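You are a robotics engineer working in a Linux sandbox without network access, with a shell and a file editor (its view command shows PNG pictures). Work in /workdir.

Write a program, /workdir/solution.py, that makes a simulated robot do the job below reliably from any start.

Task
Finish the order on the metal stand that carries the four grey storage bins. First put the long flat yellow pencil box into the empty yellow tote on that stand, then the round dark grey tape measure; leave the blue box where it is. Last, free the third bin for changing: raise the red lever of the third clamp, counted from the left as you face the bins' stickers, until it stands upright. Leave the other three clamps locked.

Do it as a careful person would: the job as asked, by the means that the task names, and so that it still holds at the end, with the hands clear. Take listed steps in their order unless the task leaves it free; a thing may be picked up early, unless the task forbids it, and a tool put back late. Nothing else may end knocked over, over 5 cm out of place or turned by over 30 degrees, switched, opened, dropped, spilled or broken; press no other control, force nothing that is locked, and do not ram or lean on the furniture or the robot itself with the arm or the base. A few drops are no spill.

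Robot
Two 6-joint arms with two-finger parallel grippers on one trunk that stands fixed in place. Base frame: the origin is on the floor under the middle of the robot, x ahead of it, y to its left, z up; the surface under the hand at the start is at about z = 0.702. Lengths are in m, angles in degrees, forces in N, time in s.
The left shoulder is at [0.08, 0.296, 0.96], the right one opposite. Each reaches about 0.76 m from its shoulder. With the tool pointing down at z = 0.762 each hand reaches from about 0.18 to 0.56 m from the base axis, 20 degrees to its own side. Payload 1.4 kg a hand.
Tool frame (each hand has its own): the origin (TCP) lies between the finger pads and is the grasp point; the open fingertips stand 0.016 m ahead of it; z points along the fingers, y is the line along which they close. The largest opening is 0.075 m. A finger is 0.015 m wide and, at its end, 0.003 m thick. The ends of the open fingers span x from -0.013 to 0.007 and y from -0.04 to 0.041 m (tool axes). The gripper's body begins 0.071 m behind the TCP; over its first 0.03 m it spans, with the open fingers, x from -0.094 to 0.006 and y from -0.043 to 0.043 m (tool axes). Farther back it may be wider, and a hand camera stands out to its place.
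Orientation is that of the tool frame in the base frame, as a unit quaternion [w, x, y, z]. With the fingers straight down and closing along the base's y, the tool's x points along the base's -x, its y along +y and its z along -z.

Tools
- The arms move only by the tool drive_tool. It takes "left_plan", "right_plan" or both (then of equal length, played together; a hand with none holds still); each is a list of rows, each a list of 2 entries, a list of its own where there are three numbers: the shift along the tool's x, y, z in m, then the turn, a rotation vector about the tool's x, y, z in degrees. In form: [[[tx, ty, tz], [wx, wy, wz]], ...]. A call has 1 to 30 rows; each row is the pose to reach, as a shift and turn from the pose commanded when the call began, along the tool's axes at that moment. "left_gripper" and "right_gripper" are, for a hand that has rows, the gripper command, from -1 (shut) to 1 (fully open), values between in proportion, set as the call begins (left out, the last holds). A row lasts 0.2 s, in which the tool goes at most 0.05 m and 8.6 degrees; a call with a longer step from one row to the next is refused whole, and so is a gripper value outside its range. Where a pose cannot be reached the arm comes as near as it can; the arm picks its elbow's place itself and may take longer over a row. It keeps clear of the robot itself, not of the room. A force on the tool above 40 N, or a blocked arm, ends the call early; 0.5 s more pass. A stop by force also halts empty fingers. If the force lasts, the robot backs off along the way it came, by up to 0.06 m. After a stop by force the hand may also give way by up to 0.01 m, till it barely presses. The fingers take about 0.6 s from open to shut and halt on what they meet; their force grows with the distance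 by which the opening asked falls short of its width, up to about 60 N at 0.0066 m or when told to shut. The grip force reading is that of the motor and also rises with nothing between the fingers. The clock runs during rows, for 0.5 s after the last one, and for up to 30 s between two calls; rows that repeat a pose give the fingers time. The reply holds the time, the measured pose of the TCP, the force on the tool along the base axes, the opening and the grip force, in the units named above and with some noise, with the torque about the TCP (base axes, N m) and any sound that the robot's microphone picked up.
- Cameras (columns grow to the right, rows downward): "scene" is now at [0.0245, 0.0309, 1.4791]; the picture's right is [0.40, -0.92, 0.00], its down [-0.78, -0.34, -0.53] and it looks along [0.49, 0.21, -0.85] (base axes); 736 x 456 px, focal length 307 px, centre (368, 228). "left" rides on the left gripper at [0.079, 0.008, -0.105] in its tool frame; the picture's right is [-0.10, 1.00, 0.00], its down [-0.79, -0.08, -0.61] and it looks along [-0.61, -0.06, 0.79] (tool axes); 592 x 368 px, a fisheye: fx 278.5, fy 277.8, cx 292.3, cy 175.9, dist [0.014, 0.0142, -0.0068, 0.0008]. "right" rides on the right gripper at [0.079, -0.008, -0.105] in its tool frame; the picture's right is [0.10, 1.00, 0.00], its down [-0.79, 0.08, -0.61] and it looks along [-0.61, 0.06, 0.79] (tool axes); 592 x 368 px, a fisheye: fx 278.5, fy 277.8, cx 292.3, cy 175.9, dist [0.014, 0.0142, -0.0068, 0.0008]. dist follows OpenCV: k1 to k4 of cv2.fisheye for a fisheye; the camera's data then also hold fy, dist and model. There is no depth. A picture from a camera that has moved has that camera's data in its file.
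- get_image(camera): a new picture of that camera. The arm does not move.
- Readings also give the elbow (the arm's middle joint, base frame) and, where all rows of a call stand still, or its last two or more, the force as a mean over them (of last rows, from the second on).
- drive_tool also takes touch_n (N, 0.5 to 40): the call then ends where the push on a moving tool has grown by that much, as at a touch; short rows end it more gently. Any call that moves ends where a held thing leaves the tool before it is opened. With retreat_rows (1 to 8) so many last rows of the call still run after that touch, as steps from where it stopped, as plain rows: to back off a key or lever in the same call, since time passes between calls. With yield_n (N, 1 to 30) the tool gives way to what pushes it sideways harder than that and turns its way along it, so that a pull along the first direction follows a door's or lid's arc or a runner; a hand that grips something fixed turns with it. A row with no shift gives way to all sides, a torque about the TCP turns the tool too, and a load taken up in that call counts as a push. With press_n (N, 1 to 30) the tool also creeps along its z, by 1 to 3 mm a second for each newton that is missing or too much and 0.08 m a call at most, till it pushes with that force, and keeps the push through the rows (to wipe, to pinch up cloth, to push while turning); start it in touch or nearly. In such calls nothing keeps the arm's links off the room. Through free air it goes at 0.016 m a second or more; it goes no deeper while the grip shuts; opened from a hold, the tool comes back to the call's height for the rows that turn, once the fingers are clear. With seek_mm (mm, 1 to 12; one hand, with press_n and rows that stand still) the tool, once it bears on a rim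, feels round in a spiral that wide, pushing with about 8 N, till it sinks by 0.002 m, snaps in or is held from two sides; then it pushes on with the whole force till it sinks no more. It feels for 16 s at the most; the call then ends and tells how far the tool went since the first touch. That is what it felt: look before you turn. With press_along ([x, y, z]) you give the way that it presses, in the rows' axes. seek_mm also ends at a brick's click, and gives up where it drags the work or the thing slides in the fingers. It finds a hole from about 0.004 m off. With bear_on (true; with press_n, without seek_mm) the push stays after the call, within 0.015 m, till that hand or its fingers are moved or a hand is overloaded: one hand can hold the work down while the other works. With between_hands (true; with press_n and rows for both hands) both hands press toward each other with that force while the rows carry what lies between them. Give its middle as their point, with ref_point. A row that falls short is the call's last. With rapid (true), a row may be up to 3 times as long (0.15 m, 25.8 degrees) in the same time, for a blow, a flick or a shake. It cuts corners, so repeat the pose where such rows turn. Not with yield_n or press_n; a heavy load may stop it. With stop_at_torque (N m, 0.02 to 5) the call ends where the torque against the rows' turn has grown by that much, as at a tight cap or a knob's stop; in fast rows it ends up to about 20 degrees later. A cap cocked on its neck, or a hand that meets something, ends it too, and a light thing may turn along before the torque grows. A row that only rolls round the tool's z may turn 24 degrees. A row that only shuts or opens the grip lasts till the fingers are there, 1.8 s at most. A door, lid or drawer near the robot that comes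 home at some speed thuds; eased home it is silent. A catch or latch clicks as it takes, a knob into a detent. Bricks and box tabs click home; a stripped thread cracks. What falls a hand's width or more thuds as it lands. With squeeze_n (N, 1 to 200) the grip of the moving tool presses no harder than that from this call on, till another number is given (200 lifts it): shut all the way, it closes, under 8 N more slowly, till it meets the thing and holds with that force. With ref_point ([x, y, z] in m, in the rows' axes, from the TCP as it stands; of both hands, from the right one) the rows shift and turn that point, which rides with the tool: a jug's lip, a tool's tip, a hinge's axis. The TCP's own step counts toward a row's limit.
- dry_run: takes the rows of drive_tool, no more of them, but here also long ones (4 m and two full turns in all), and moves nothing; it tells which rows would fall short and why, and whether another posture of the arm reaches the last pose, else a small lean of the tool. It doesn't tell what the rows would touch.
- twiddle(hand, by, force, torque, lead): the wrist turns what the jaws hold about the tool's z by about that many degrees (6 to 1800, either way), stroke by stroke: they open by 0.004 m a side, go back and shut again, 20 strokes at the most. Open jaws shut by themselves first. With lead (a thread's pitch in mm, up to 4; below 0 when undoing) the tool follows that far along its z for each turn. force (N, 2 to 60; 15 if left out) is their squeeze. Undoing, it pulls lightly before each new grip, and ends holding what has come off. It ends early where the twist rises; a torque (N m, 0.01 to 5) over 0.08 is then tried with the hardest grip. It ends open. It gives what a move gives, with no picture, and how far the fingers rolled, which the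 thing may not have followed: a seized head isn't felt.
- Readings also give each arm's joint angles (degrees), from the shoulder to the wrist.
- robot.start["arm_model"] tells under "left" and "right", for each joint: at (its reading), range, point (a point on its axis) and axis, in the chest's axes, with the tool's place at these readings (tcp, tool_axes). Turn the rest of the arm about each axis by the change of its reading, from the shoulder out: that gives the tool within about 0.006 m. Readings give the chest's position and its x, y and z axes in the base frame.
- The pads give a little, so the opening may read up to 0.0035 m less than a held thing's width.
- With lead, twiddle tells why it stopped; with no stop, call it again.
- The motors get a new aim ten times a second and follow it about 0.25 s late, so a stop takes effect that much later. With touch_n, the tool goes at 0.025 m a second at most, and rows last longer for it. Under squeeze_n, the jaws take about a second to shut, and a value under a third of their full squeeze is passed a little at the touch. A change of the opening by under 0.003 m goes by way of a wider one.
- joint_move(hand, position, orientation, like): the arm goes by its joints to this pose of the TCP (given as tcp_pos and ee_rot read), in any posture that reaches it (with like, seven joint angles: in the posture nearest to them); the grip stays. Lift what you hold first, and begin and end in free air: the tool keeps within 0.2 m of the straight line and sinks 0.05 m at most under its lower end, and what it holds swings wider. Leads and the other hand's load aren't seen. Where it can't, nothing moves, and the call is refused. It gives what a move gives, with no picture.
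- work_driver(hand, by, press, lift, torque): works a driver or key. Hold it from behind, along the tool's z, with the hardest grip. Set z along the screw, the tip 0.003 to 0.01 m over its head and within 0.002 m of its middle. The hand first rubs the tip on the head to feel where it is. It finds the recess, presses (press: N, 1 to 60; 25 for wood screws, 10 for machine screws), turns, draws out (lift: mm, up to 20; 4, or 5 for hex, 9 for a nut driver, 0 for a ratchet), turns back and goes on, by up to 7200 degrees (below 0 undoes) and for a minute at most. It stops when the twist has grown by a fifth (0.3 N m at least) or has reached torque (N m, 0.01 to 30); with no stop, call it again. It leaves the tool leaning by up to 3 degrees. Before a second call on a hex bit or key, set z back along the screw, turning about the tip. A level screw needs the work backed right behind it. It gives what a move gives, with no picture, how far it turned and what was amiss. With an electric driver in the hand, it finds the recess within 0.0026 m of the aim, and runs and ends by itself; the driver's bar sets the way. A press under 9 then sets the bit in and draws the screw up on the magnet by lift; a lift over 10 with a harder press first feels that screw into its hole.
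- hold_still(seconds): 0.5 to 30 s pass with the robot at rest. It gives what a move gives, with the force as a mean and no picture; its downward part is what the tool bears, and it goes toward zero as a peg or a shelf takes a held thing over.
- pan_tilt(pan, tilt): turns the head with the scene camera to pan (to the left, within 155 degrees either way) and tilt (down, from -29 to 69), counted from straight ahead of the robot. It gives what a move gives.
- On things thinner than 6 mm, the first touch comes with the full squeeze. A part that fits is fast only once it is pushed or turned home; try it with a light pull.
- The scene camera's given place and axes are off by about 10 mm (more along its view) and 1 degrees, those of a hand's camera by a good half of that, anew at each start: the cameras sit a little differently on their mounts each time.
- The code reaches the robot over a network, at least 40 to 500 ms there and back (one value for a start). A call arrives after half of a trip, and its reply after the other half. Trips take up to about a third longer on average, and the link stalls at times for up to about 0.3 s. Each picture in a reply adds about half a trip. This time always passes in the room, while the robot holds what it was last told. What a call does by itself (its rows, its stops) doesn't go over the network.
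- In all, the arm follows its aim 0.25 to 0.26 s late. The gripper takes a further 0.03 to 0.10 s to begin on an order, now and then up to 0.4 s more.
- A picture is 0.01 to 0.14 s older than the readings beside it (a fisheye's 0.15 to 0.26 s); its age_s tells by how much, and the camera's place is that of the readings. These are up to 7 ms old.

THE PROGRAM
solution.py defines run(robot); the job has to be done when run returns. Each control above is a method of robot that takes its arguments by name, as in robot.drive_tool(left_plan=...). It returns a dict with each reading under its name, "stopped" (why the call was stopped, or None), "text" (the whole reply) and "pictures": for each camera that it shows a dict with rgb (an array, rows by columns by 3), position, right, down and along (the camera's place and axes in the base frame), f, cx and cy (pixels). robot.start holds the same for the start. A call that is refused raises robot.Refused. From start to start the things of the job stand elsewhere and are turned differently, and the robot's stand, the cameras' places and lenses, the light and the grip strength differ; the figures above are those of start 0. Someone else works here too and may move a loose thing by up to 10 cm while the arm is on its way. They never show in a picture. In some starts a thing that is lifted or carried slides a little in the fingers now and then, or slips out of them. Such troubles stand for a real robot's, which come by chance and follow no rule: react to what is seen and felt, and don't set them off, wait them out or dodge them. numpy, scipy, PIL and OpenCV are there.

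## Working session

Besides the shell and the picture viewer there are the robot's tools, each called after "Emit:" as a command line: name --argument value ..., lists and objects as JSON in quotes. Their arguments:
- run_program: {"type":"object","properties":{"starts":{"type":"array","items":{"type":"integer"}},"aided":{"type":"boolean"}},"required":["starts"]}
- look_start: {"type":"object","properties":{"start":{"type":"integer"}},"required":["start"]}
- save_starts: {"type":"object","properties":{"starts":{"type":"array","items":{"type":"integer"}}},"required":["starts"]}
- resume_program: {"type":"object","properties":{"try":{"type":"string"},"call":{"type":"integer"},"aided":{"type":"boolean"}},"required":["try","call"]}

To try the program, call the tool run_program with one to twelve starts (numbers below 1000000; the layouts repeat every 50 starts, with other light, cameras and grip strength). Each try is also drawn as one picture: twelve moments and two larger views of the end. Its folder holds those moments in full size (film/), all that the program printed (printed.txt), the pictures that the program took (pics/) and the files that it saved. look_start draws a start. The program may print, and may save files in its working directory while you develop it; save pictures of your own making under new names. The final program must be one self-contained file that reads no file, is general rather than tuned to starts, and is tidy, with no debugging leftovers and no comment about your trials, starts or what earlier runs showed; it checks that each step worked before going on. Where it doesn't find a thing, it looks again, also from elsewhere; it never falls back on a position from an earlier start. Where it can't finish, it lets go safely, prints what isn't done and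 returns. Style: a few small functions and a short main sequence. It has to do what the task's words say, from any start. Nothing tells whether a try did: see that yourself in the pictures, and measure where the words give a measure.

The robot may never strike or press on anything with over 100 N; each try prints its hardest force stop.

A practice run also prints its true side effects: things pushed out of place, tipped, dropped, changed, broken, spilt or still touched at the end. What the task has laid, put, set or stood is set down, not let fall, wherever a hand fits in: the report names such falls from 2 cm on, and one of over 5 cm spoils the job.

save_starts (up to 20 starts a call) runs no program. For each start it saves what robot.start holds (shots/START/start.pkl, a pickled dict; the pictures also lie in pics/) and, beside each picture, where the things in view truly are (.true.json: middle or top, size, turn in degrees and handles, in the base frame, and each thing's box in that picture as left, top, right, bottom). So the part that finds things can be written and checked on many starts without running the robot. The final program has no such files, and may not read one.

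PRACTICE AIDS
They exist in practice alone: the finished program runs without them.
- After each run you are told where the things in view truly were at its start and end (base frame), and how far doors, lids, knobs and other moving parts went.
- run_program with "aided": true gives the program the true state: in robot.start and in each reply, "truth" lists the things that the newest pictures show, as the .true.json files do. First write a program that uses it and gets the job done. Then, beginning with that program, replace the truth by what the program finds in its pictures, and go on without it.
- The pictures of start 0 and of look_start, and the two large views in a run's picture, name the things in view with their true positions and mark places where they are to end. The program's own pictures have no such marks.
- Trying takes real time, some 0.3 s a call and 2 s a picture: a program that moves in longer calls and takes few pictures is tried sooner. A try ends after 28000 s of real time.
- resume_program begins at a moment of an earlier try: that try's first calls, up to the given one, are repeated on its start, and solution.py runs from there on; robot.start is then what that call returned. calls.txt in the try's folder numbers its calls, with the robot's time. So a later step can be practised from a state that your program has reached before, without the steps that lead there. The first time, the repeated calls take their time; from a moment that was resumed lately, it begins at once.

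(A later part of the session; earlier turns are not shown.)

View /workdir/runs/069_start367/pics/150_left.png

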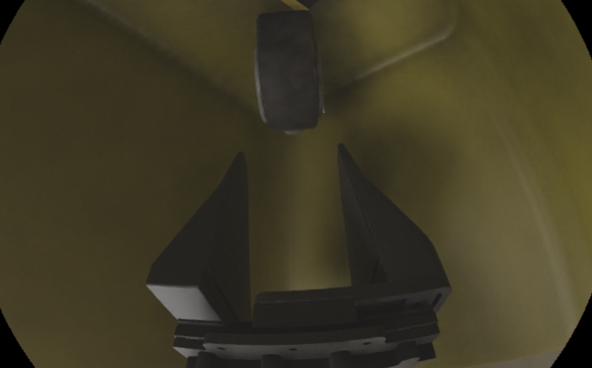

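```bash
cd /workdir && cat src/e_job.py
```

```text
# ---------------------------------------------------------------- the job

class Job:
    """The robot, its arms, and what has been seen so far."""

    def __init__(self, robot):
        self.robot = robot
        self.arms = {hand: Arm(robot, hand) for hand in ("right", "left")}
        self.scene = Scene()
        self.head_mount = np.zeros(6)
        self.misses = 0  # picks in a row that failed
        self.close_ups = {}  # things that a hand camera saw lying otherwise than the head did

    def head_view(self, pan, tilt):
        """A picture of the head's camera, the robot itself masked."""
        self.robot.pan_tilt(pan=float(pan), tilt=tilt)
        view = View(self.robot.get_image(camera="scene")["pictures"]["scene"], self.head_mount)
        view.hidden |= view.cover(PLATE + PLATE_HALF * grid((-1, 1), (-1, 1), (-1, 1)), 3)
        for arm in self.arms.values():
            arm.hide(view)
        return view

    def stand_view(self, pan=5):
        return self.head_view(np.degrees(self.scene.stand.yaw) + pan, 52)


def attempt(step, *arguments, tries=3):
    """Repeats a step until it tells that it is done."""
    for _ in range(tries):
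        try:
            if step(*arguments):
                return True
        except Setback as trouble:
            print(f"Setback: {trouble}")
    return False


def get_bearings(job):
    """Looks round for the row of clamps: with the arms swung aside, then if need be leaning ahead."""
    views, turns = [], ((100, 50), (55, 62), (10, 33), (5, 52), (-45, 62), (-95, 52))
    for offset in (0, -22, 22):
        for arm in job.arms.values():
            arm.travel(LEANING if offset else resting_posture(arm.hand, 0), job.scene)
            arm.anchor()
        views += [job.head_view(pan + offset, tilt) for pan, tilt in turns]
        job.head_mount, job.scene.stand = calibrate_head(views)
        if job.scene.stand:
            return True
    raise Setback("the row of clamps is not in sight")


def park_arms(job):
    for arm in job.arms.values():
        arm.park(job.scene)
    return True


def sightings(job, names):
    """What ever more views show: the head's, then the hands' into the tote, past it and by the plate."""
    scene, stand = job.scene, job.scene.stand
    for pan in (5, -30):
        yield find_things(job.stand_view(pan), stand, names)
    if not scene.tote:
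        raise Setback("the tote is not in sight")
    free = sorted((arm for arm in job.arms.values() if not arm.load),
                  key=lambda arm: norm(arm_base(arm.hand) - scene.tote.p))
    yield find_in_tote(free[0].look_at(scene.tote.p, scene), scene, {BOX, TAPE} & set(names))
    for arm in free:
        past_tote = scene.tote.p + stand.R @ (0.05, 0.2 * SIDE[arm.hand], 0)
        by_plate = stand.at(stand.local(arm_base(arm.hand)) * Y - 0.5 * PIVOT_TO_EDGE * X)
        for place in (past_tote, by_plate):
            yield find_things(arm.look_at(place, scene), stand, names)


def tote_stays(job):
    """Whether the tote still stands where it was seen."""
    known = job.scene.tote
    tote = locate(job.stand_view(), ways_to_lie(TOTE, [known.p], known.yaw), 0.11, ON_STAND)
    return bool(tote) and norm(corners(tote) - corners(known)).max() < 0.025


def certainty(thing):
    """From 0 for a thing not seen to 1 for one that there is no mistaking."""
    return 0 if not thing else 1 if thing.name in (TOTE, BLUE) else min(thing.share / 0.6, 1)


def as_seen_close(thing, close_up):
    """The thing, but turned as a hand's camera has just seen it at the same place."""
    if not close_up or norm(close_up.p - thing.p) > 0.05:
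        return thing
    return replace(close_up, p=np.r_[thing.p[:2], TOP + close_up.half[2]], R=turn("Z", close_up.yaw))


def survey(job):
    """Finds the tote and the loose things afresh.

    Packed things are looked for only if the tote has moved. The blue box, once seen, is not
    searched for: it counts as still there unless it shows elsewhere.
    """
    park_arms(job)
    scene = job.scene
    found = {name: thing for name, thing in scene.items.items() if scene.in_tote(thing.p)}
    if found and not tote_stays(job):
        found = {}
    known = [*found, *(arm.load.name for arm in job.arms.values() if arm.load)]
    names = [name for name in (TOTE, BLUE, BOX, TAPE) if name not in known]
    blue = {name: thing for name, thing in scene.items.items() if name == BLUE}
    for things in sightings(job, names):
        found |= {name: max(found.get(name), thing, key=certainty) for name, thing in things.items()}
        scene.tote = found.get(TOTE, scene.tote)
        if all(certainty((blue | found).get(name)) == 1 for name in names):
            break
    scene.items = {name: as_seen_close(thing, job.close_ups.pop(name, None))
                   for name, thing in (blue | found).items() if name != TOTE}


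def pick(job, arm, move):
    """Goes down over the thing, sighting it twice on the way, then grips and lifts it."""
    thing, (p, R) = move.thing, move.pose(move.origin)
    to_top = (thing.p[2] + thing.half[2] + tips_below(R, OPEN) - p[2]) * Z

    def posture(seen, lift):
        return reach(arm.hand, seen.p + seen.R @ thing.R.T @ (p - thing.p) + lift,
                     turn("Z", seen.yaw - thing.yaw) @ R)

    arm.jaws(OPEN)
    arm.travel(posture(thing, to_top + 0.04 * Z), job.scene)
    seen = locate(arm.view(), ways_to_lie(thing.name, [thing.p], thing.yaw), 0.045, BY_HAND)
    if seen and (seen.tipped != thing.tipped or np.cos(seen.yaw - thing.yaw) < 0.95):
        job.close_ups[thing.name], seen = seen, None
    if seen:
        arm.settle(posture(seen, to_top + 0.014 * Z), 0.003)
        seen = locate(arm.view(), [seen], 0.015, BY_HAND)
    if not seen:
        raise Setback(f"the {thing.name} does not lie as it was seen")
    for above_top in (0.005, -0.003):
        arm.settle(posture(seen, to_top + above_top * Z))
    if arm.settle(posture(seen, 0), 0.004)[2] > 0.01:
        raise Setback(f"the fingers did not get round the {thing.name}")
    arm.jaws(0, SQUEEZE[thing.name])
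    if abs(arm.gap - 2 * thing.half[1]) > 0.01:
        raise Setback(f"no good grip on the {thing.name}")
    del job.scene.items[thing.name]
    arm.load = replace(thing, p=-move.grip_p[0] @ move.grip_R[0], R=move.grip_R[0].T)
    arm.rise(0.06)


def set_down(job, arm, move, spot):
    """Takes the load to a spot, with an eye on the tote, lowers it until it bears and lets go."""
    thing, (p, R) = move.thing, move.pose(spot)
    for height in [CRUISE, p[2] + 0.06][not job.scene.in_tote(spot):]:
        if not tote_stays(job):
            raise Setback("the tote is not where it was seen")
        arm.travel(reach(arm.hand, np.r_[p[:2], height], R), job.scene)
    if norm(arm.settle(reach(arm.hand, p + 0.025 * Z, R), 0.003)) > 0.022:
        raise Setback(f"something is in the way of the {thing.name}")
    arm.lay_down()
    laid = replace(thing, p=spot[:3] + thing.half[2] * Z, R=turn("Z", spot[3]))
    seen = locate(arm.view(), [laid], 0.04, BY_HAND)
    if not seen:
        raise Setback(f"the {thing.name} does not show where it was set down")
    job.scene.items[thing.name] = seen


def give_up(job, arm, move):
    """Ends a carry that went wrong: the hand lifts clear and puts any load back on the stand."""
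    if not arm.load:
        arm.jaws(max(arm.gap, release_gap(move.thing)))
    arm.rise(CRUISE - arm.p[2] if job.scene.in_tote(arm.p) else 0.06)
    if arm.load:
        survey(job)
        set_down(job, arm, move, resting_spot(move, job.scene))
    return True


def let_go(arm):
    """The last resort: lowers any load on the spot until it bears."""
    if arm.load:
        arm.shift((TOP + 0.06 - arm.p[2]) * Z)
        arm.lay_down()
    return True


def carry(job, move):
    """One pick and set-down; after a setback the hand ends empty."""
    arm = job.arms[move.hand]
    try:
        job.misses += 1
        pick(job, arm, move)
        job.misses = 0
        set_down(job, arm, move, move.goal)
    except Setback:
        job.scene.mishaps.append(inverse(arm.hand, *move.pose(move.goal if arm.load else move.origin)))
        if not attempt(give_up, job, arm, move):
            attempt(let_go, arm)
        raise


def push_free(job, thing):
    """Pushes a thing that cannot be gripped where it lies into the open."""
    job.misses = 0
    hand, path = plan_push(thing, job.scene)
    arm = job.arms[hand]
    arm.jaws(0)
    arm.travel(climb(hand, path.mean(0), TOP + 0.13)[-1], job.scene)
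    seen = locate(arm.view(), [thing], 0.03, BY_HAND)
    if seen:
        path = shifted(hand, path, (seen.p - thing.p) * (1, 1, 0))
    arm.drive(climb(hand, path[0], TOP + 0.11)[::-1], 0.015)
    if arm.settle(path[0], 0.004)[2] < 0.015:
        arm.drive(path, 0.008)
        arm.drive(path[0] + 0.75 * (path[1] - path[0]))
    arm.rise(0.08)


def pack(job, name, later=None):
    """Brings the named thing one carry nearer to the tote; true once it lies in there."""
    survey(job)
    if name not in job.scene.items:
        raise Setback(f"the {name} is nowhere to be seen")
    if job.scene.in_tote(job.scene.items[name].p):
        return True
    move = plan_move(name, job.scene, later)
    if np.isfinite(move.cost) and job.misses < 3:
        carry(job, move)
    else:
        push_free(job, move.thing)
    return False


def sight_handle(arm, stand):
    """How far aside of its place the hand's camera shows the third handle, and by what angle raised."""
    view = arm.view()
    guesses = [handle_at(stand, angle) for angle in np.radians(range(0, 101, 20))]
    handle = locate(view, guesses, 0.03, BY_HAND) or guesses[0]
    sight, expected = handle.p - view.place, guesses[0].p - view.place
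    x, _, z = handle.R[:, 0] @ stand.R
    return sight * norm(expected) / norm(sight) - expected, np.arctan2(-z, x) - LEVER_REST


def raise_lever(job, deeper):
    """Lifts the third clamp's handle on the shut fingertips; true if it then stands upright."""
    survey(job)
    stand = job.scene.stand
    strokes = {hand: plan_stroke(hand, job.scene, deeper) for hand in job.arms}
    arm = job.arms[min(strokes, key=lambda hand: strokes[hand][1])]
    path = strokes[arm.hand][0]
    if path is None:
        raise Setback("no hand gets at the third lever")
    arm.jaws(0)
    arm.travel(climb(arm.hand, path[0], TOP + 0.12)[-1], job.scene)
    aside, angle = sight_handle(arm, stand)
    if angle > UPRIGHT:
        return True
    if angle < 0.4:
        path = shifted(arm.hand, path, aside)
    arm.settle(path[0])
    for part in np.split(path[1:], [len(LEVER_LIFT)]):
        arm.drive(part, 0.01)
    arm.shift(-0.06 * arm.R[:, 2])
    return sight_handle(arm, stand)[1] > UPRIGHT


def run(robot):
    job = Job(robot)
    steps = [("find the stand's clamps", lambda: attempt(get_bearings, job)),
             (f"put the {BOX} into the tote", lambda: attempt(pack, job, BOX, TAPE, tries=20)),
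             (f"put the {TAPE} into the tote", lambda: attempt(pack, job, TAPE, tries=20)),
             ("raise the third clamp's lever",
              lambda: any(attempt(raise_lever, job, deeper, tries=2) for deeper in (0, 0.01, -0.008)))]
    while steps and steps[0][1]():
        del steps[0]
    if job.scene.tote:
        attempt(park_arms, job)
    print("Not done: " + "; ".join(what for what, _ in steps) if steps else "The job is done.")
```

Emit:
run_program --starts '[373,375,376,377,378,379,381,382,384,387]'

```text
start 373: the program ran to its end; ended at 268 s after 168 calls; force stops 0; side effects: none; picture: runs/070_start373/film.png
truly, at the start (base frame, m): pencil box middle [0.625, -0.276, 0.714], turned 112.0 degrees; spare tote middle [0.559, 0.225, 0.822], turned 63.0 degrees; tape measure middle [0.422, -0.134, 0.735], turned -122.0 degrees; third clamp lever middle [0.69, -0.072, 0.743], turned to -0.0 degrees (shut 0.0, open 100.0); stationery box middle [0.52, -0.434, 0.724], turned -90.0 degrees; fourth clamp lever middle [0.69, -0.556, 0.743], turned to -0.0 degrees (shut 0.0, open 100.0); second clamp lever middle [0.69, 0.404, 0.743], turned to -0.0 degrees (shut 0.0, open 100.0)
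truly, at the end (base frame, m): pencil box middle [0.565, 0.198, 0.718], turned -13.0 degrees; spare tote middle [0.559, 0.225, 0.822], turned 63.0 degrees; tape measure middle [0.491, 0.298, 0.739], turned 106.0 degrees; third clamp lever middle [0.773, -0.072, 0.787], turned to 99.3 degrees (shut 0.0, open 100.0)
truly, parts that move: third clamp lever turns from 0 (shut) to 100 (open) degrees: -0 at the start, -0 to 99.3 on the way, 99.3 at the end; fourth clamp lever turns from 0 (shut) to 100 (open) degrees: -0 at the start, -0 to -0 on the way, -0 at the end; second clamp lever turns from 0 (shut) to 100 (open) degrees: -0 at the start, -0 to -0 on the way, -0 at the end; third clamp plunger slides from -1 (shut) to 24 (open) mm: 0.4 at the start, 0.4 to 21.8 on the way, 21.8 at the end; third clamp tip slides from 0 (shut) to 5 (open) mm: 2 at the start, -0 to 2 on the way, -0 at the end; fourth clamp plunger slides from -1 (shut) to 24 (open) mm: 0.4 at the start, 0.4 to 0.4 on the way, 0.4 at the end; fourth clamp tip slides from 0 (shut) to 5 (open) mm: 2 at the start, 2 to 2 on the way, 2 at the end
Setback: the pencil box slipped out of the fingers
The job is done.

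start 375: the program ran to its end; ended at 281 s after 188 calls; force stops 0; side effects: none; picture: runs/070_start375/film.png
truly, at the start (base frame, m): pencil box middle [0.486, -0.336, 0.714], turned -174.0 degrees; spare tote middle [0.526, 0.188, 0.822], turned 39.0 degrees; tape measure middle [0.441, -0.166, 0.735], turned 119.0 degrees; third clamp lever middle [0.64, -0.122, 0.743], turned to -0.0 degrees (shut 0.0, open 100.0); stationery box middle [0.47, -0.478, 0.724], turned -90.0 degrees; fourth clamp lever middle [0.64, -0.606, 0.743], turned to -0.0 degrees (shut 0.0, open 100.0); third clamp plunger middle [0.747, -0.122, 0.73], slid to 0.0004 (shut -0.001, open 0.024)
truly, at the end (base frame, m): pencil box middle [0.51, 0.175, 0.718], turned -38.0 degrees; spare tote middle [0.526, 0.188, 0.822], turned 39.0 degrees; tape measure middle [0.512, 0.273, 0.739], turned -83.0 degrees; third clamp lever middle [0.723, -0.122, 0.788], turned to 99.1 degrees (shut 0.0, open 100.0)
truly, parts that move: third clamp lever turns from 0 (shut) to 100 (open) degrees: -0 at the start, -0 to 99.1 on the way, 99.1 at the end; fourth clamp lever turns from 0 (shut) to 100 (open) degrees: -0 at the start, -0 to -0 on the way, -0 at the end; third clamp plunger slides from -1 (shut) to 24 (open) mm: 0.4 at the start, 0.4 to 21.7 on the way, 21.7 at the end; fourth clamp plunger slides from -1 (shut) to 24 (open) mm: 0.4 at the start, 0.4 to 0.4 on the way, 0.4 at the end; third clamp tip slides from 0 (shut) to 5 (open) mm: 2 at the start, -0 to 2 on the way, -0 at the end; fourth clamp tip slides from 0 (shut) to 5 (open) mm: 2 at the start, 2 to 2 on the way, 2 at the end
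The job is done.

start 376: the program ran to its end; ended at 481 s after 294 calls; force stops 5, the hardest at 40 N; side effects: none; picture: runs/070_start376/film.png
truly, at the start (base frame, m): pencil box middle [0.608, -0.222, 0.714], turned 156.0 degrees; spare tote middle [0.594, 0.139, 0.822], turned 35.0 degrees; tape measure middle [0.466, -0.153, 0.735], turned -64.0 degrees; third clamp lever middle [0.69, -0.122, 0.743], turned to -0.0 degrees (shut 0.0, open 100.0); stationery box middle [0.52, -0.38, 0.724], turned -90.0 degrees; fourth clamp lever middle [0.69, -0.606, 0.743], turned to -0.0 degrees (shut 0.0, open 100.0)
truly, at the end (base frame, m): pencil box middle [0.602, 0.124, 0.718], turned -44.0 degrees; spare tote middle [0.594, 0.139, 0.822], turned 35.0 degrees; tape measure middle [0.577, 0.242, 0.739], turned -104.0 degrees; third clamp lever middle [0.773, -0.122, 0.788], turned to 99.1 degrees (shut 0.0, open 100.0)
truly, parts that move: third clamp lever turns from 0 (shut) to 100 (open) degrees: -0 at the start, -0 to 99.1 on the way, 99.1 at the end; fourth clamp lever turns from 0 (shut) to 100 (open) degrees: -0 at the start, -0 to -0 on the way, -0 at the end; third clamp tip slides from 0 (shut) to 5 (open) mm: 2 at the start, -0 to 2 on the way, -0 at the end; third clamp plunger slides from -1 (shut) to 24 (open) mm: 0.4 at the start, 0.4 to 21.7 on the way, 21.7 at the end; fourth clamp plunger slides from -1 (shut) to 24 (open) mm: 0.4 at the start, 0.4 to 0.4 on the way, 0.4 at the end; fourth clamp tip slides from 0 (shut) to 5 (open) mm: 2 at the start, 2 to 2 on the way, 2 at the end
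Setback: stopped in row 1 (right hand): the force on the tool passed its limit at 40 N (the readings are from after the stop); the commanded pose is now the measured one
Setback: stopped in row 5 (right hand): the force on the tool passed its limit at 40 N (the readings are from after the stop); the commanded pose is now the measured one
Setback: stopped in row 1 (right hand): the force on the tool passed its limit at 40 N (the readings are from after the stop); the commanded pose is now the measured one
Setback: stopped in row 6 (right hand): the force on the tool passed its limit at 40 N (the readings are from after the stop); the commanded pose is now the measured one
Setback: stopped in row 1 (right hand): the force on the tool passed its limit at 40 N (the readings are from after the stop); the commanded pose is now the measured one
The job is done.

start 377: the program ran to its end; ended at 338 s after 226 calls; force stops 0; side effects: none; picture: runs/070_start377/film.png
truly, at the start (base frame, m): pencil box middle [0.564, -0.139, 0.714], turned -98.0 degrees; spare tote middle [0.514, 0.206, 0.822], turned -180.0 degrees; tape measure middle [0.454, -0.074, 0.735], turned 19.0 degrees; third clamp lever middle [0.69, -0.072, 0.743], turned to -0.0 degrees (shut 0.0, open 100.0); stationery box middle [0.52, -0.332, 0.724], turned -90.0 degrees; fourth clamp lever middle [0.69, -0.556, 0.743], turned to -0.0 degrees (shut 0.0, open 100.0)
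truly, at the end (base frame, m): pencil box middle [0.492, 0.194, 0.718], turned -75.0 degrees; spare tote middle [0.514, 0.206, 0.822], turned -180.0 degrees; tape measure middle [0.541, 0.283, 0.739], turned -121.0 degrees; third clamp lever middle [0.773, -0.072, 0.788], turned to 99.1 degrees (shut 0.0, open 100.0)
truly, parts that move: third clamp lever turns from 0 (shut) to 100 (open) degrees: -0 at the start, -0 to 99.1 on the way, 99.1 at the end; fourth clamp lever turns from 0 (shut) to 100 (open) degrees: -0 at the start, -0 to -0 on the way, -0 at the end; third clamp plunger slides from -1 (shut) to 24 (open) mm: 0.4 at the start, 0.4 to 21.7 on the way, 21.7 at the end; third clamp tip slides from 0 (shut) to 5 (open) mm: 2 at the start, -0 to 2 on the way, -0 at the end; fourth clamp plunger slides from -1 (shut) to 24 (open) mm: 0.4 at the start, 0.4 to 0.4 on the way, 0.4 at the end; fourth clamp tip slides from 0 (shut) to 5 (open) mm: 2 at the start, 2 to 2 on the way, 2 at the end
The job is done.

start 378: the program ran to its end; ended at 209 s after 124 calls; force stops 0; side effects: none; picture: runs/070_start378/film.png
truly, at the start (base frame, m): pencil box middle [0.498, -0.281, 0.714], turned 24.0 degrees; spare tote middle [0.47, 0.05, 0.822], turned -98.0 degrees; tape measure middle [0.504, -0.166, 0.735], turned -133.0 degrees; third clamp lever middle [0.59, -0.122, 0.743], turned to -0.0 degrees (shut 0.0, open 100.0); stationery box middle [0.383, -0.42, 0.724], turned -90.0 degrees; second clamp lever middle [0.59, 0.354, 0.743], turned to -0.0 degrees (shut 0.0, open 100.0); second clamp plunger middle [0.697, 0.354, 0.73], slid to 0.0004 (shut -0.001, open 0.024); second clamp tip middle [0.741, 0.354, 0.73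], slid to 0.002 (shut 0.0, open 0.005); third clamp plunger middle [0.697, -0.122, 0.73], slid to 0.0004 (shut -0.001, open 0.024); fourth clamp lever middle [0.59, -0.606, 0.743], turned to -0.0 degrees (shut 0.0, open 100.0)
truly, at the end (base frame, m): pencil box middle [0.483, 0.059, 0.718], turned -25.0 degrees; spare tote middle [0.47, 0.05, 0.822], turned -98.0 degrees; tape measure middle [0.461, 0.0, 0.739], turned 136.0 degrees; third clamp lever middle [0.673, -0.122, 0.787], turned to 99.2 degrees (shut 0.0, open 100.0); stationery box middle [0.383, -0.42, 0.724], turned -90.0 degrees
truly, parts that move: third clamp lever turns from 0 (shut) to 100 (open) degrees: -0 at the start, -0 to 99.2 on the way, 99.2 at the end; second clamp lever turns from 0 (shut) to 100 (open) degrees: -0 at the start, -0 to -0 on the way, -0 at the end; second clamp plunger slides from -1 (shut) to 24 (open) mm: 0.4 at the start, 0.4 to 0.4 on the way, 0.4 at the end; second clamp tip slides from 0 (shut) to 5 (open) mm: 2 at the start, 2 to 2 on the way, 2 at the end; third clamp plunger slides from -1 (shut) to 24 (open) mm: 0.4 at the start, 0.4 to 21.8 on the way, 21.8 at the end; fourth clamp lever turns from 0 (shut) to 100 (open) degrees: -0 at the start, -0 to -0 on the way, -0 at the end; fourth clamp plunger slides from -1 (shut) to 24 (open) mm: 0.4 at the start, 0.4 to 0.4 on the way, 0.4 at the end; fourth clamp tip slides from 0 (shut) to 5 (open) mm: 2 at the start, 2 to 2 on the way, 2 at the end
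Setback: the tape measure does not show where it was set down
The job is done.

start 379: the program ran to its end; ended at 311 s after 175 calls; force stops 0; side effects: none; picture: runs/070_start379/film.png
truly, at the start (base frame, m): pencil box middle [0.323, -0.323, 0.714], turned 96.0 degrees; spare tote middle [0.487, 0.222, 0.822], turned 35.0 degrees; tape measure middle [0.497, -0.23, 0.735], turned 74.0 degrees; third clamp lever middle [0.59, -0.072, 0.743], turned to -0.0 degrees (shut 0.0, open 100.0); stationery box middle [0.42, -0.422, 0.724], turned -90.0 degrees; fourth clamp lever middle [0.59, -0.556, 0.743], turned to -0.0 degrees (shut 0.0, open 100.0); third clamp plunger middle [0.697, -0.072, 0.73], slid to 0.0004 (shut -0.001, open 0.024); fourth clamp plunger middle [0.697, -0.556, 0.73], slid to 0.0004 (shut -0.001, open 0.024); third clamp tip middle [0.741, -0.072, 0.73], slid to 0.002 (shut 0.0, open 0.005)
truly, at the end (base frame, m): pencil box middle [0.486, 0.188, 0.718], turned -40.0 degrees; spare tote middle [0.487, 0.222, 0.822], turned 35.0 degrees; tape measure middle [0.471, 0.298, 0.739], turned 92.0 degrees; third clamp lever middle [0.673, -0.072, 0.788], turned to 99.1 degrees (shut 0.0, open 100.0); stationery box middle [0.42, -0.422, 0.724], turned -90.0 degrees
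truly, parts that move: third clamp lever turns from 0 (shut) to 100 (open) degrees: -0 at the start, -0 to 99.1 on the way, 99.1 at the end; fourth clamp lever turns from 0 (shut) to 100 (open) degrees: -0 at the start, -0 to -0 on the way, -0 at the end; third clamp plunger slides from -1 (shut) to 24 (open) mm: 0.4 at the start, 0.4 to 21.7 on the way, 21.7 at the end; fourth clamp plunger slides from -1 (shut) to 24 (open) mm: 0.4 at the start, 0.4 to 0.4 on the way, 0.4 at the end; third clamp tip slides from 0 (shut) to 5 (open) mm: 2 at the start, -0 to 2 on the way, -0 at the end; fourth clamp tip slides from 0 (shut) to 5 (open) mm: 2 at the start, 2 to 2 on the way, 2 at the end
The job is done.

start 381: the program ran to its end; ended at 322 s after 210 calls; force stops 0; side effects: none; picture: runs/070_start381/film.png
truly, at the start (base frame, m): pencil box middle [0.437, -0.193, 0.714], turned -50.0 degrees; spare tote middle [0.522, 0.168, 0.822], turned -13.0 degrees; tape measure middle [0.601, -0.115, 0.735], turned 28.0 degrees; third clamp lever middle [0.69, -0.022, 0.743], turned to -0.0 degrees (shut 0.0, open 100.0); stationery box middle [0.52, -0.353, 0.724], turned -90.0 degrees; fourth clamp lever middle [0.69, -0.506, 0.743], turned to -0.0 degrees (shut 0.0, open 100.0)
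truly, at the end (base frame, m): pencil box middle [0.529, 0.174, 0.718], turned -76.0 degrees; spare tote middle [0.531, 0.19, 0.822], turned -8.0 degrees; tape measure middle [0.574, 0.274, 0.75], turned 41.0 degrees; third clamp lever middle [0.773, -0.022, 0.788], turned to 99.1 degrees (shut 0.0, open 100.0)
truly, parts that move: third clamp lever turns from 0 (shut) to 100 (open) degrees: -0 at the start, -0 to 99.1 on the way, 99.1 at the end; fourth clamp lever turns from 0 (shut) to 100 (open) degrees: -0 at the start, -0 to -0 on the way, -0 at the end; third clamp tip slides from 0 (shut) to 5 (open) mm: 2 at the start, -0 to 2 on the way, -0 at the end; third clamp plunger slides from -1 (shut) to 24 (open) mm: 0.4 at the start, 0.4 to 21.7 on the way, 21.7 at the end; second clamp tip slides from 0 (shut) to 5 (open) mm: 2 at the start, 2 to 2 on the way, 2 at the end; fourth clamp plunger slides from -1 (shut) to 24 (open) mm: 0.4 at the start, 0.4 to 0.4 on the way, 0.4 at the end; fourth clamp tip slides from 0 (shut) to 5 (open) mm: 2 at the start, 2 to 2 on the way, 2 at the end
Setback: something is in the way of the tape measure
Setback: the tape measure slipped out of the fingers
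Setback: the tote is not where it was seen
The job is done.

start 382: the program ran to its end; ended at 207 s after 122 calls; force stops 0; side effects: none; picture: runs/070_start382/film.png
truly, at the start (base frame, m): pencil box middle [0.485, -0.278, 0.714], turned 2.0 degrees; spare tote middle [0.502, 0.142, 0.822], turned 116.0 degrees; tape measure middle [0.418, -0.186, 0.735], turned 141.0 degrees; third clamp lever middle [0.64, -0.072, 0.743], turned to -0.0 degrees (shut 0.0, open 100.0); stationery box middle [0.47, -0.409, 0.724], turned -90.0 degrees; second clamp lever middle [0.64, 0.404, 0.743], turned to -0.0 degrees (shut 0.0, open 100.0); fourth clamp lever middle [0.64, -0.556, 0.743], turned to -0.0 degrees (shut 0.0, open 100.0); third clamp plunger middle [0.747, -0.072, 0.73], slid to 0.0004 (shut -0.001, open 0.024)
truly, at the end (base frame, m): pencil box middle [0.493, 0.126, 0.718], turned 54.0 degrees; spare tote middle [0.502, 0.142, 0.822], turned 116.0 degrees; tape measure middle [0.608, 0.164, 0.739], turned -164.0 degrees; third clamp lever middle [0.723, -0.072, 0.788], turned to 99.1 degrees (shut 0.0, open 100.0)
truly, parts that move: third clamp lever turns from 0 (shut) to 100 (open) degrees: -0 at the start, -0 to 99.1 on the way, 99.1 at the end; second clamp lever turns from 0 (shut) to 100 (open) degrees: -0 at the start, -0 to -0 on the way, -0 at the end; fourth clamp lever turns from 0 (shut) to 100 (open) degrees: -0 at the start, -0 to -0 on the way, -0 at the end; third clamp plunger slides from -1 (shut) to 24 (open) mm: 0.4 at the start, 0.4 to 21.7 on the way, 21.7 at the end; third clamp tip slides from 0 (shut) to 5 (open) mm: 2 at the start, -0 to 2 on the way, -0 at the end; fourth clamp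 plunger slides from -1 (shut) to 24 (open) mm: 0.4 at the start, 0.4 to 0.4 on the way, 0.4 at the end; fourth clamp tip slides from 0 (shut) to 5 (open) mm: 2 at the start, 2 to 2 on the way, 2 at the end; second clamp plunger slides from -1 (shut) to 24 (open) mm: 0.4 at the start, 0.4 to 0.4 on the way, 0.4 at the end
Setback: the tape measure does not show where it was set down
The job is done.

start 384: the program ran to its end; ended at 352 s after 217 calls; force stops 0; side effects: none; picture: runs/070_start384/film.png
truly, at the start (base frame, m): pencil box middle [0.423, -0.204, 0.714], turned -171.0 degrees; spare tote middle [0.581, 0.099, 0.822], turned 177.0 degrees; tape measure middle [0.379, -0.116, 0.735], turned 155.0 degrees; third clamp lever middle [0.64, -0.122, 0.743], turned to -0.0 degrees (shut 0.0, open 100.0); stationery box middle [0.47, -0.357, 0.724], turned -90.0 degrees; second clamp lever middle [0.64, 0.354, 0.743], turned to -0.0 degrees (shut 0.0, open 100.0); fourth clamp lever middle [0.64, -0.606, 0.743], turned to -0.0 degrees (shut 0.0, open 100.0)
truly, at the end (base frame, m): pencil box middle [0.585, 0.107, 0.718], turned 119.0 degrees; spare tote middle [0.581, 0.099, 0.822], turned 177.0 degrees; tape measure middle [0.541, 0.021, 0.739], turned -87.0 degrees; third clamp lever middle [0.723, -0.122, 0.788], turned to 99.1 degrees (shut 0.0, open 100.0)
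truly, parts that move: third clamp lever turns from 0 (shut) to 100 (open) degrees: -0 at the start, -0 to 99.1 on the way, 99.1 at the end; second clamp lever turns from 0 (shut) to 100 (open) degrees: -0 at the start, -0 to -0 on the way, -0 at the end; fourth clamp lever turns from 0 (shut) to 100 (open) degrees: -0 at the start, -0 to -0 on the way, -0 at the end; third clamp plunger slides from -1 (shut) to 24 (open) mm: 0.4 at the start, 0.4 to 21.7 on the way, 21.7 at the end; third clamp tip slides from 0 (shut) to 5 (open) mm: 2 at the start, -0 to 2 on the way, -0 at the end; fourth clamp plunger slides from -1 (shut) to 24 (open) mm: 0.4 at the start, 0.4 to 0.4 on the way, 0.4 at the end; fourth clamp tip slides from 0 (shut) to 5 (open) mm: 2 at the start, 2 to 2 on the way, 2 at the end
The job is done.

start 387: the program ran to its end; ended at 174 s after 113 calls; force stops 0; side effects: none; picture: runs/070_start387/film.png
truly, at the start (base frame, m): pencil box middle [0.549, -0.258, 0.714], turned -7.0 degrees; spare tote middle [0.486, 0.161, 0.822], turned 99.0 degrees; tape measure middle [0.414, -0.073, 0.735], turned 164.0 degrees; third clamp lever middle [0.64, -0.122, 0.743], turned to -0.0 degrees (shut 0.0, open 100.0); stationery box middle [0.407, -0.42, 0.724], turned -90.0 degrees; second clamp lever middle [0.64, 0.354, 0.743], turned to -0.0 degrees (shut 0.0, open 100.0); second clamp plunger middle [0.747, 0.354, 0.73], slid to 0.0004 (shut -0.001, open 0.024); second clamp tip middle [0.791, 0.354, 0.73], slid to 0.002 (shut 0.0, open 0.005); fourth clamp lever middle [0.64, -0.606, 0.743], turned to -0.0 degrees (shut 0.0, open 100.0); third clamp plunger middle [0.747, -0.122, 0.73], slid to 0.0004 (shut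 -0.001, open 0.024)
truly, at the end (base frame, m): pencil box middle [0.475, 0.157, 0.718], turned 39.0 degrees; spare tote middle [0.486, 0.161, 0.822], turned 99.0 degrees; tape measure middle [0.56, 0.141, 0.739], turned -171.0 degrees; third clamp lever middle [0.723, -0.122, 0.787], turned to 99.2 degrees (shut 0.0, open 100.0); stationery box middle [0.407, -0.42, 0.724], turned -90.0 degrees
truly, parts that move: third clamp lever turns from 0 (shut) to 100 (open) degrees: -0 at the start, -0 to 99.2 on the way, 99.2 at the end; second clamp lever turns from 0 (shut) to 100 (open) degrees: -0 at the start, -0 to -0 on the way, -0 at the end; second clamp plunger slides from -1 (shut) to 24 (open) mm: 0.4 at the start, 0.4 to 0.4 on the way, 0.4 at the end; second clamp tip slides from 0 (shut) to 5 (open) mm: 2 at the start, 2 to 2 on the way, 2 at the end; fourth clamp lever turns from 0 (shut) to 100 (open) degrees: -0 at the start, -0 to -0 on the way, -0 at the end; third clamp plunger slides from -1 (shut) to 24 (open) mm: 0.4 at the start, 0.4 to 21.8 on the way, 21.8 at the end; third clamp tip slides from 0 (shut) to 5 (open) mm: 2 at the start, -0 to 2 on the way, -0 at the end; fourth clamp plunger slides from -1 (shut) to 24 (open) mm: 0.4 at the start, 0.4 to 0.4 on the way, 0.4 at the end
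The job is done.
```

View /workdir/runs/070_start376/film.png

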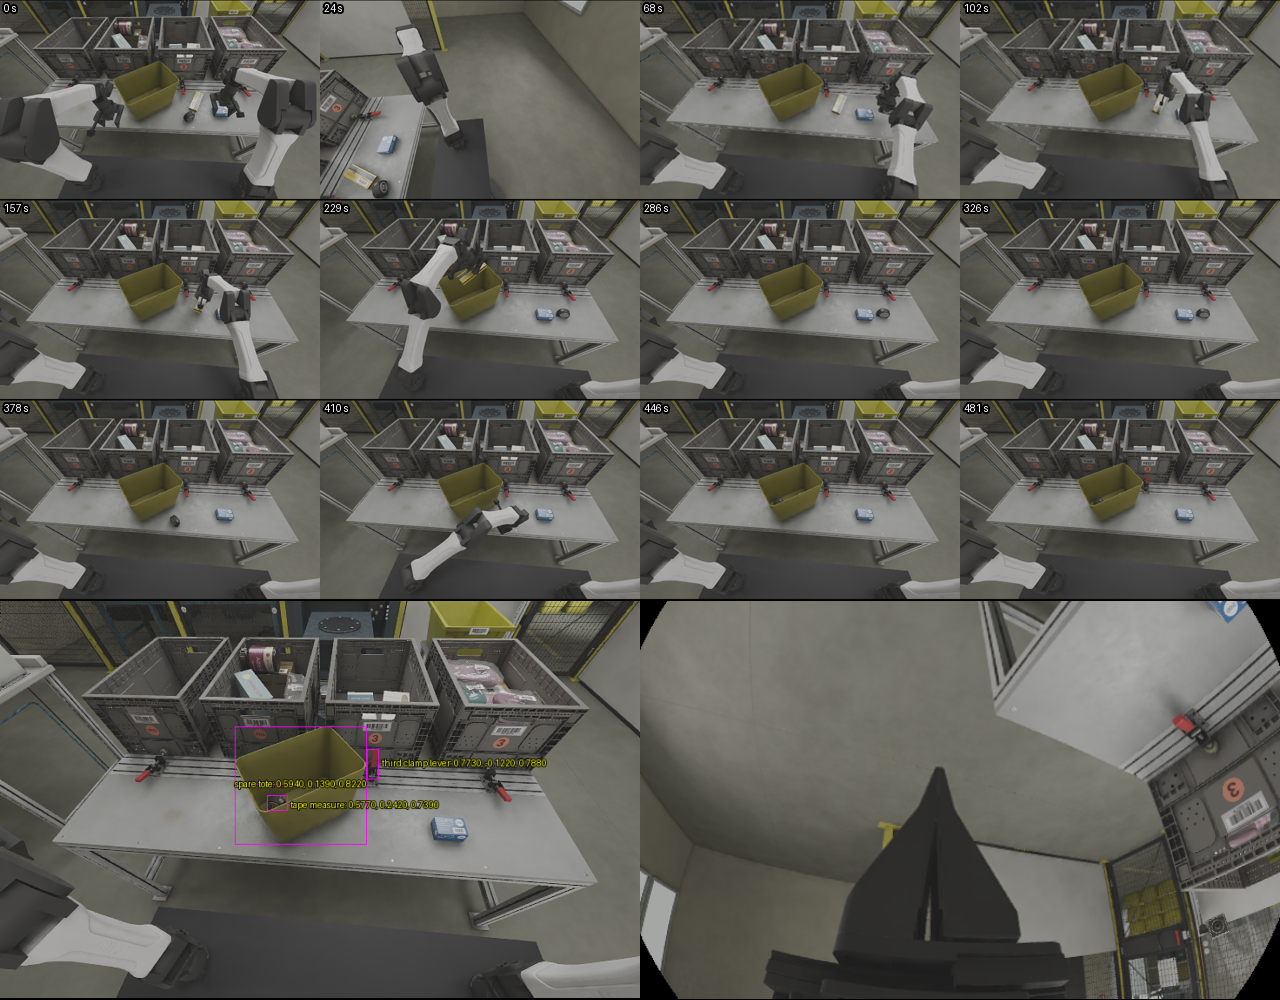

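```bash
cd /workdir && head -c 1500 runs/070_start376/calls.txt; grep -n -i "stop" runs/070_start376/calls.txt | cut -c1-250 | head -20; cat src/d_arm.py
```

```text
1 5.0 s drive_tool
2 6.0 s joint_move
3 10.3 s drive_tool
4 11.2 s joint_move
5 13.5 s pan_tilt
6 13.7 s get_image
7 15.6 s pan_tilt
8 15.8 s get_image
9 17.6 s pan_tilt
10 17.8 s get_image
11 19.4 s pan_tilt
12 19.6 s get_image
13 21.5 s pan_tilt
14 21.7 s get_image
15 23.7 s pan_tilt
16 23.9 s get_image
17 26.5 s pan_tilt
18 26.7 s get_image
19 36.2 s drive_tool
20 41.5 s drive_tool
21 41.7 s get_image
22 44.6 s drive_tool
23 45.5 s drive_tool
24 45.7 s get_image
25 47.1 s drive_tool
26 48.0 s drive_tool
27 48.9 s drive_tool
28 49.8 s drive_tool
29 50.8 s drive_tool
30 51.7 s drive_tool
31 52.6 s drive_tool
32 53.5 s drive_tool
33 55.3 s drive_tool
34 56.3 s drive_tool
35 59.1 s drive_tool
36 61.0 s drive_tool
37 62.2 s pan_tilt
38 62.4 s get_image
39 68.5 s drive_tool
40 70.0 s drive_tool
41 70.9 s drive_tool
42 71.8 s drive_tool
43 72.8 s drive_tool
44 73.7 s drive_tool
45 74.6 s drive_tool
46 75.5 s drive_tool
47 76.4 s drive_tool
48 77.3 s drive_tool
49 78.5 s drive_tool
50 80.4 s drive_tool
51 80.6 s get_image
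52 86.3 s drive_tool
53 87.2 s joint_move
54 88.4 s pan_tilt
55 88.6 s get_image
56 96.1 s drive_tool
57 101.6 s drive_tool
58 101.8 s get_image
59 104.7 s drive_tool
60 106.2 s drive_tool
61 107.7 s drive_tool
62 108.6 s drive_tool
63 108.7 s get_image
64 110.1 s drive_tool
65 111.0 s drive_tool
66 111.9 s drive_tool
67 112.8 s drive_tool
68 113.7 s drive_tool
69 115.2 s drive_tool
70 116.2 s drive_tool
71 117.1 s drive_tool
72 118.8 s drive_tool
73 124.5 s driv

# ---------------------------------------------------------------- motion

class Arm:
    """One arm: its readings, the posture last commanded (aim), and its moves."""

    def __init__(self, robot, hand):
        self.robot, self.hand = robot, hand
        self.load = None  # the held thing, in the tool frame
        self.note(robot.start)
        self.aim = self.q
        self.mount_score = finger_match(robot.start["pictures"][hand], self.p, self.R)

    def note(self, reply):
        self.p = np.array(reply[f"{self.hand}_tcp_pos"])
        self.R = Rotation.from_quat(np.roll(reply[f"{self.hand}_ee_rot"], -1)).as_matrix()
        self.q = inverse(self.hand, self.p, self.R)
        self.elbow = np.array(reply[f"{self.hand}_elbow"])
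        self.gap = reply[f"{self.hand}_finger_gap"]

    def call(self, control, **arguments):
        try:
            reply = control(**arguments)
        except self.robot.Refused as refusal:
            raise Setback(refusal) from None
        self.note(reply)
        return reply

    def play(self, postures, **options):
        """Plays one row for each posture; a stop, or the loss of the load, is a setback."""
        (p0, R0, _), (p, R, _) = forward(self.hand, self.aim), forward(self.hand, postures)
        rows = np.stack([(p - p0) @ R0, Rotation.from_matrix(R0.T @ R).as_rotvec(degrees=True)], 1)
        reply = self.call(self.robot.drive_tool, **{f"{self.hand}_plan": rows.tolist()}, **options)
        cut_short = reply["stopped"] or "out of reach" in reply["text"]
        self.aim = self.q if cut_short else postures[-1]
        if self.load and (self.gap < self.load.half.min() or "left the tool" in reply["text"]):
            name, self.load = self.load.name, None
            raise Setback(f"the {name} slipped out of the fingers")
        if cut_short:
            raise Setback(reply["stopped"] or f"the {self.hand} arm fell short")

    def drive(self, path, pace=0.035):
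        """Follows a joint path with a soft start and end, at up to pace metres a row."""
        path = densify(np.vstack([self.aim, path]))
        p, R, _ = forward(self.hand, path)
        swept = Rotation.from_matrix(np.swapaxes(R[:-1], 1, 2) @ R[1:]).magnitude()
        along = np.r_[0, np.cumsum(np.maximum(norm(np.diff(p, axis=0)) / pace, swept / 0.13) + 1e-6)]
        count = int(along[-1]) + 3 if along[-1] > 1 else 1
        speed = np.minimum(np.minimum(np.arange(count) + 1, np.arange(count, 0, -1)), 3)
        stops = resample(path, along, np.cumsum(speed) / speed.sum() * along[-1])
        for part in np.array_split(stops, (count + 29) // 30):
            self.play(part)

    def balls(self):
        loads = [self.load, replace(self.load, p=self.load.p + SLIDE * Z)] if self.load else []
        return np.vstack([hand_balls(self.gap), *map(thing_balls, loads)])

    def travel(self, goal, scene):
        self.drive(route(self.hand, self.aim, goal, self.balls(), scene, bool(self.load)))

    def settle(self, goal, within=0.0015):
        """Moves to the goal and makes up for the lag of the soft joints; gives what is left of it."""
        target = forward(self.hand, goal)[0]
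        for _ in range(4):
            if norm(self.p - target) < within and np.abs(goal - self.q)[4:].max() < 0.02:
                break
            self.drive(limited(goal + np.clip(self.aim - self.q, -0.03, 0.03)), 0.015)
        return self.p - target

    def shift(self, by):
        self.drive(shifted(self.hand, self.aim, np.linspace(0.25, 1, 4)[:, None] * by), 0.015)

    def rise(self, by):
        self.drive(climb(self.hand, self.aim, self.p[2] + by), 0.02)

    def jaws(self, gap, squeeze=40):
        self.play(self.aim[None], squeeze_n=squeeze, **{f"{self.hand}_gripper": min(2 * gap / OPEN - 1, 1)})

    def lag(self):
        """How far the tool stands above its aim."""
        return self.p[2] - forward(self.hand, self.aim)[0][2]

    def lay_down(self):
        """Goes down in small steps until something bears the load, lets go and lifts clear."""
        free = self.lag()
        for _ in range(10):
            self.shift(-0.007 * Z)
            if self.lag() - free > 0.01:
                break
        else:
            raise Setback("nothing bears the load")
        self.shift(0.005 * Z)
        gap, self.load = release_gap(self.load), None
        self.jaws(gap)
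        self.rise(0.07)

    def park(self, scene):
        aside = np.degrees(scene.stand.yaw) * SIDE[self.hand]
        rest = waiting_posture(self.hand, scene.stand) if self.load else resting_posture(self.hand, aside)
        if np.abs(self.aim - rest).max() > 0.1:
            self.travel(rest, scene)
            self.anchor()

    def anchor(self):
        """Commands the aim outright, since rows only count from a pose that a stop leaves unknown."""
        p, R, _ = forward(self.hand, self.aim)
        orientation = np.roll(Rotation.from_matrix(R).as_quat(), 1).tolist()
        self.call(self.robot.joint_move, hand=self.hand, position=p.tolist(), orientation=orientation)

    def hide(self, view):
        """Masks the arm and its load in a view of the head's camera."""
        upper = np.linspace(arm_base(self.hand), self.elbow, 7)
        for centre, radius in [*zip(*body(self.hand, self.q, self.balls())), *product(upper, [0.05])]:
            view.hidden |= view.cover(centre + (radius + 0.012) * BALL)

    def view(self):
        """A picture of the hand's camera, the gripper masked; open fingers show how the camera sits."""
        picture = self.robot.get_image(camera=self.hand)["pictures"][self.hand]
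        if self.gap > OPEN - 0.002:
            self.mount_score += finger_match(picture, self.p, self.R)
        view = View(picture, np.r_[MOUNT_SHIFTS[self.mount_score.argmax()], 0, 0, 0])
        palm = self.p + grid((-0.09, 0.007), (-0.062, 0.062), (-0.09, -0.06)) @ self.R.T
        for part in (palm, *finger_lines(self.p, self.R, self.gap)):
            view.hidden |= view.cover(part, 4)
        return view

    def look_at(self, place, scene):
        self.travel(lookout(self.hand, np.r_[place[:2], TOP]), scene)
        view = self.view()
        self.park(scene)
        return view
```

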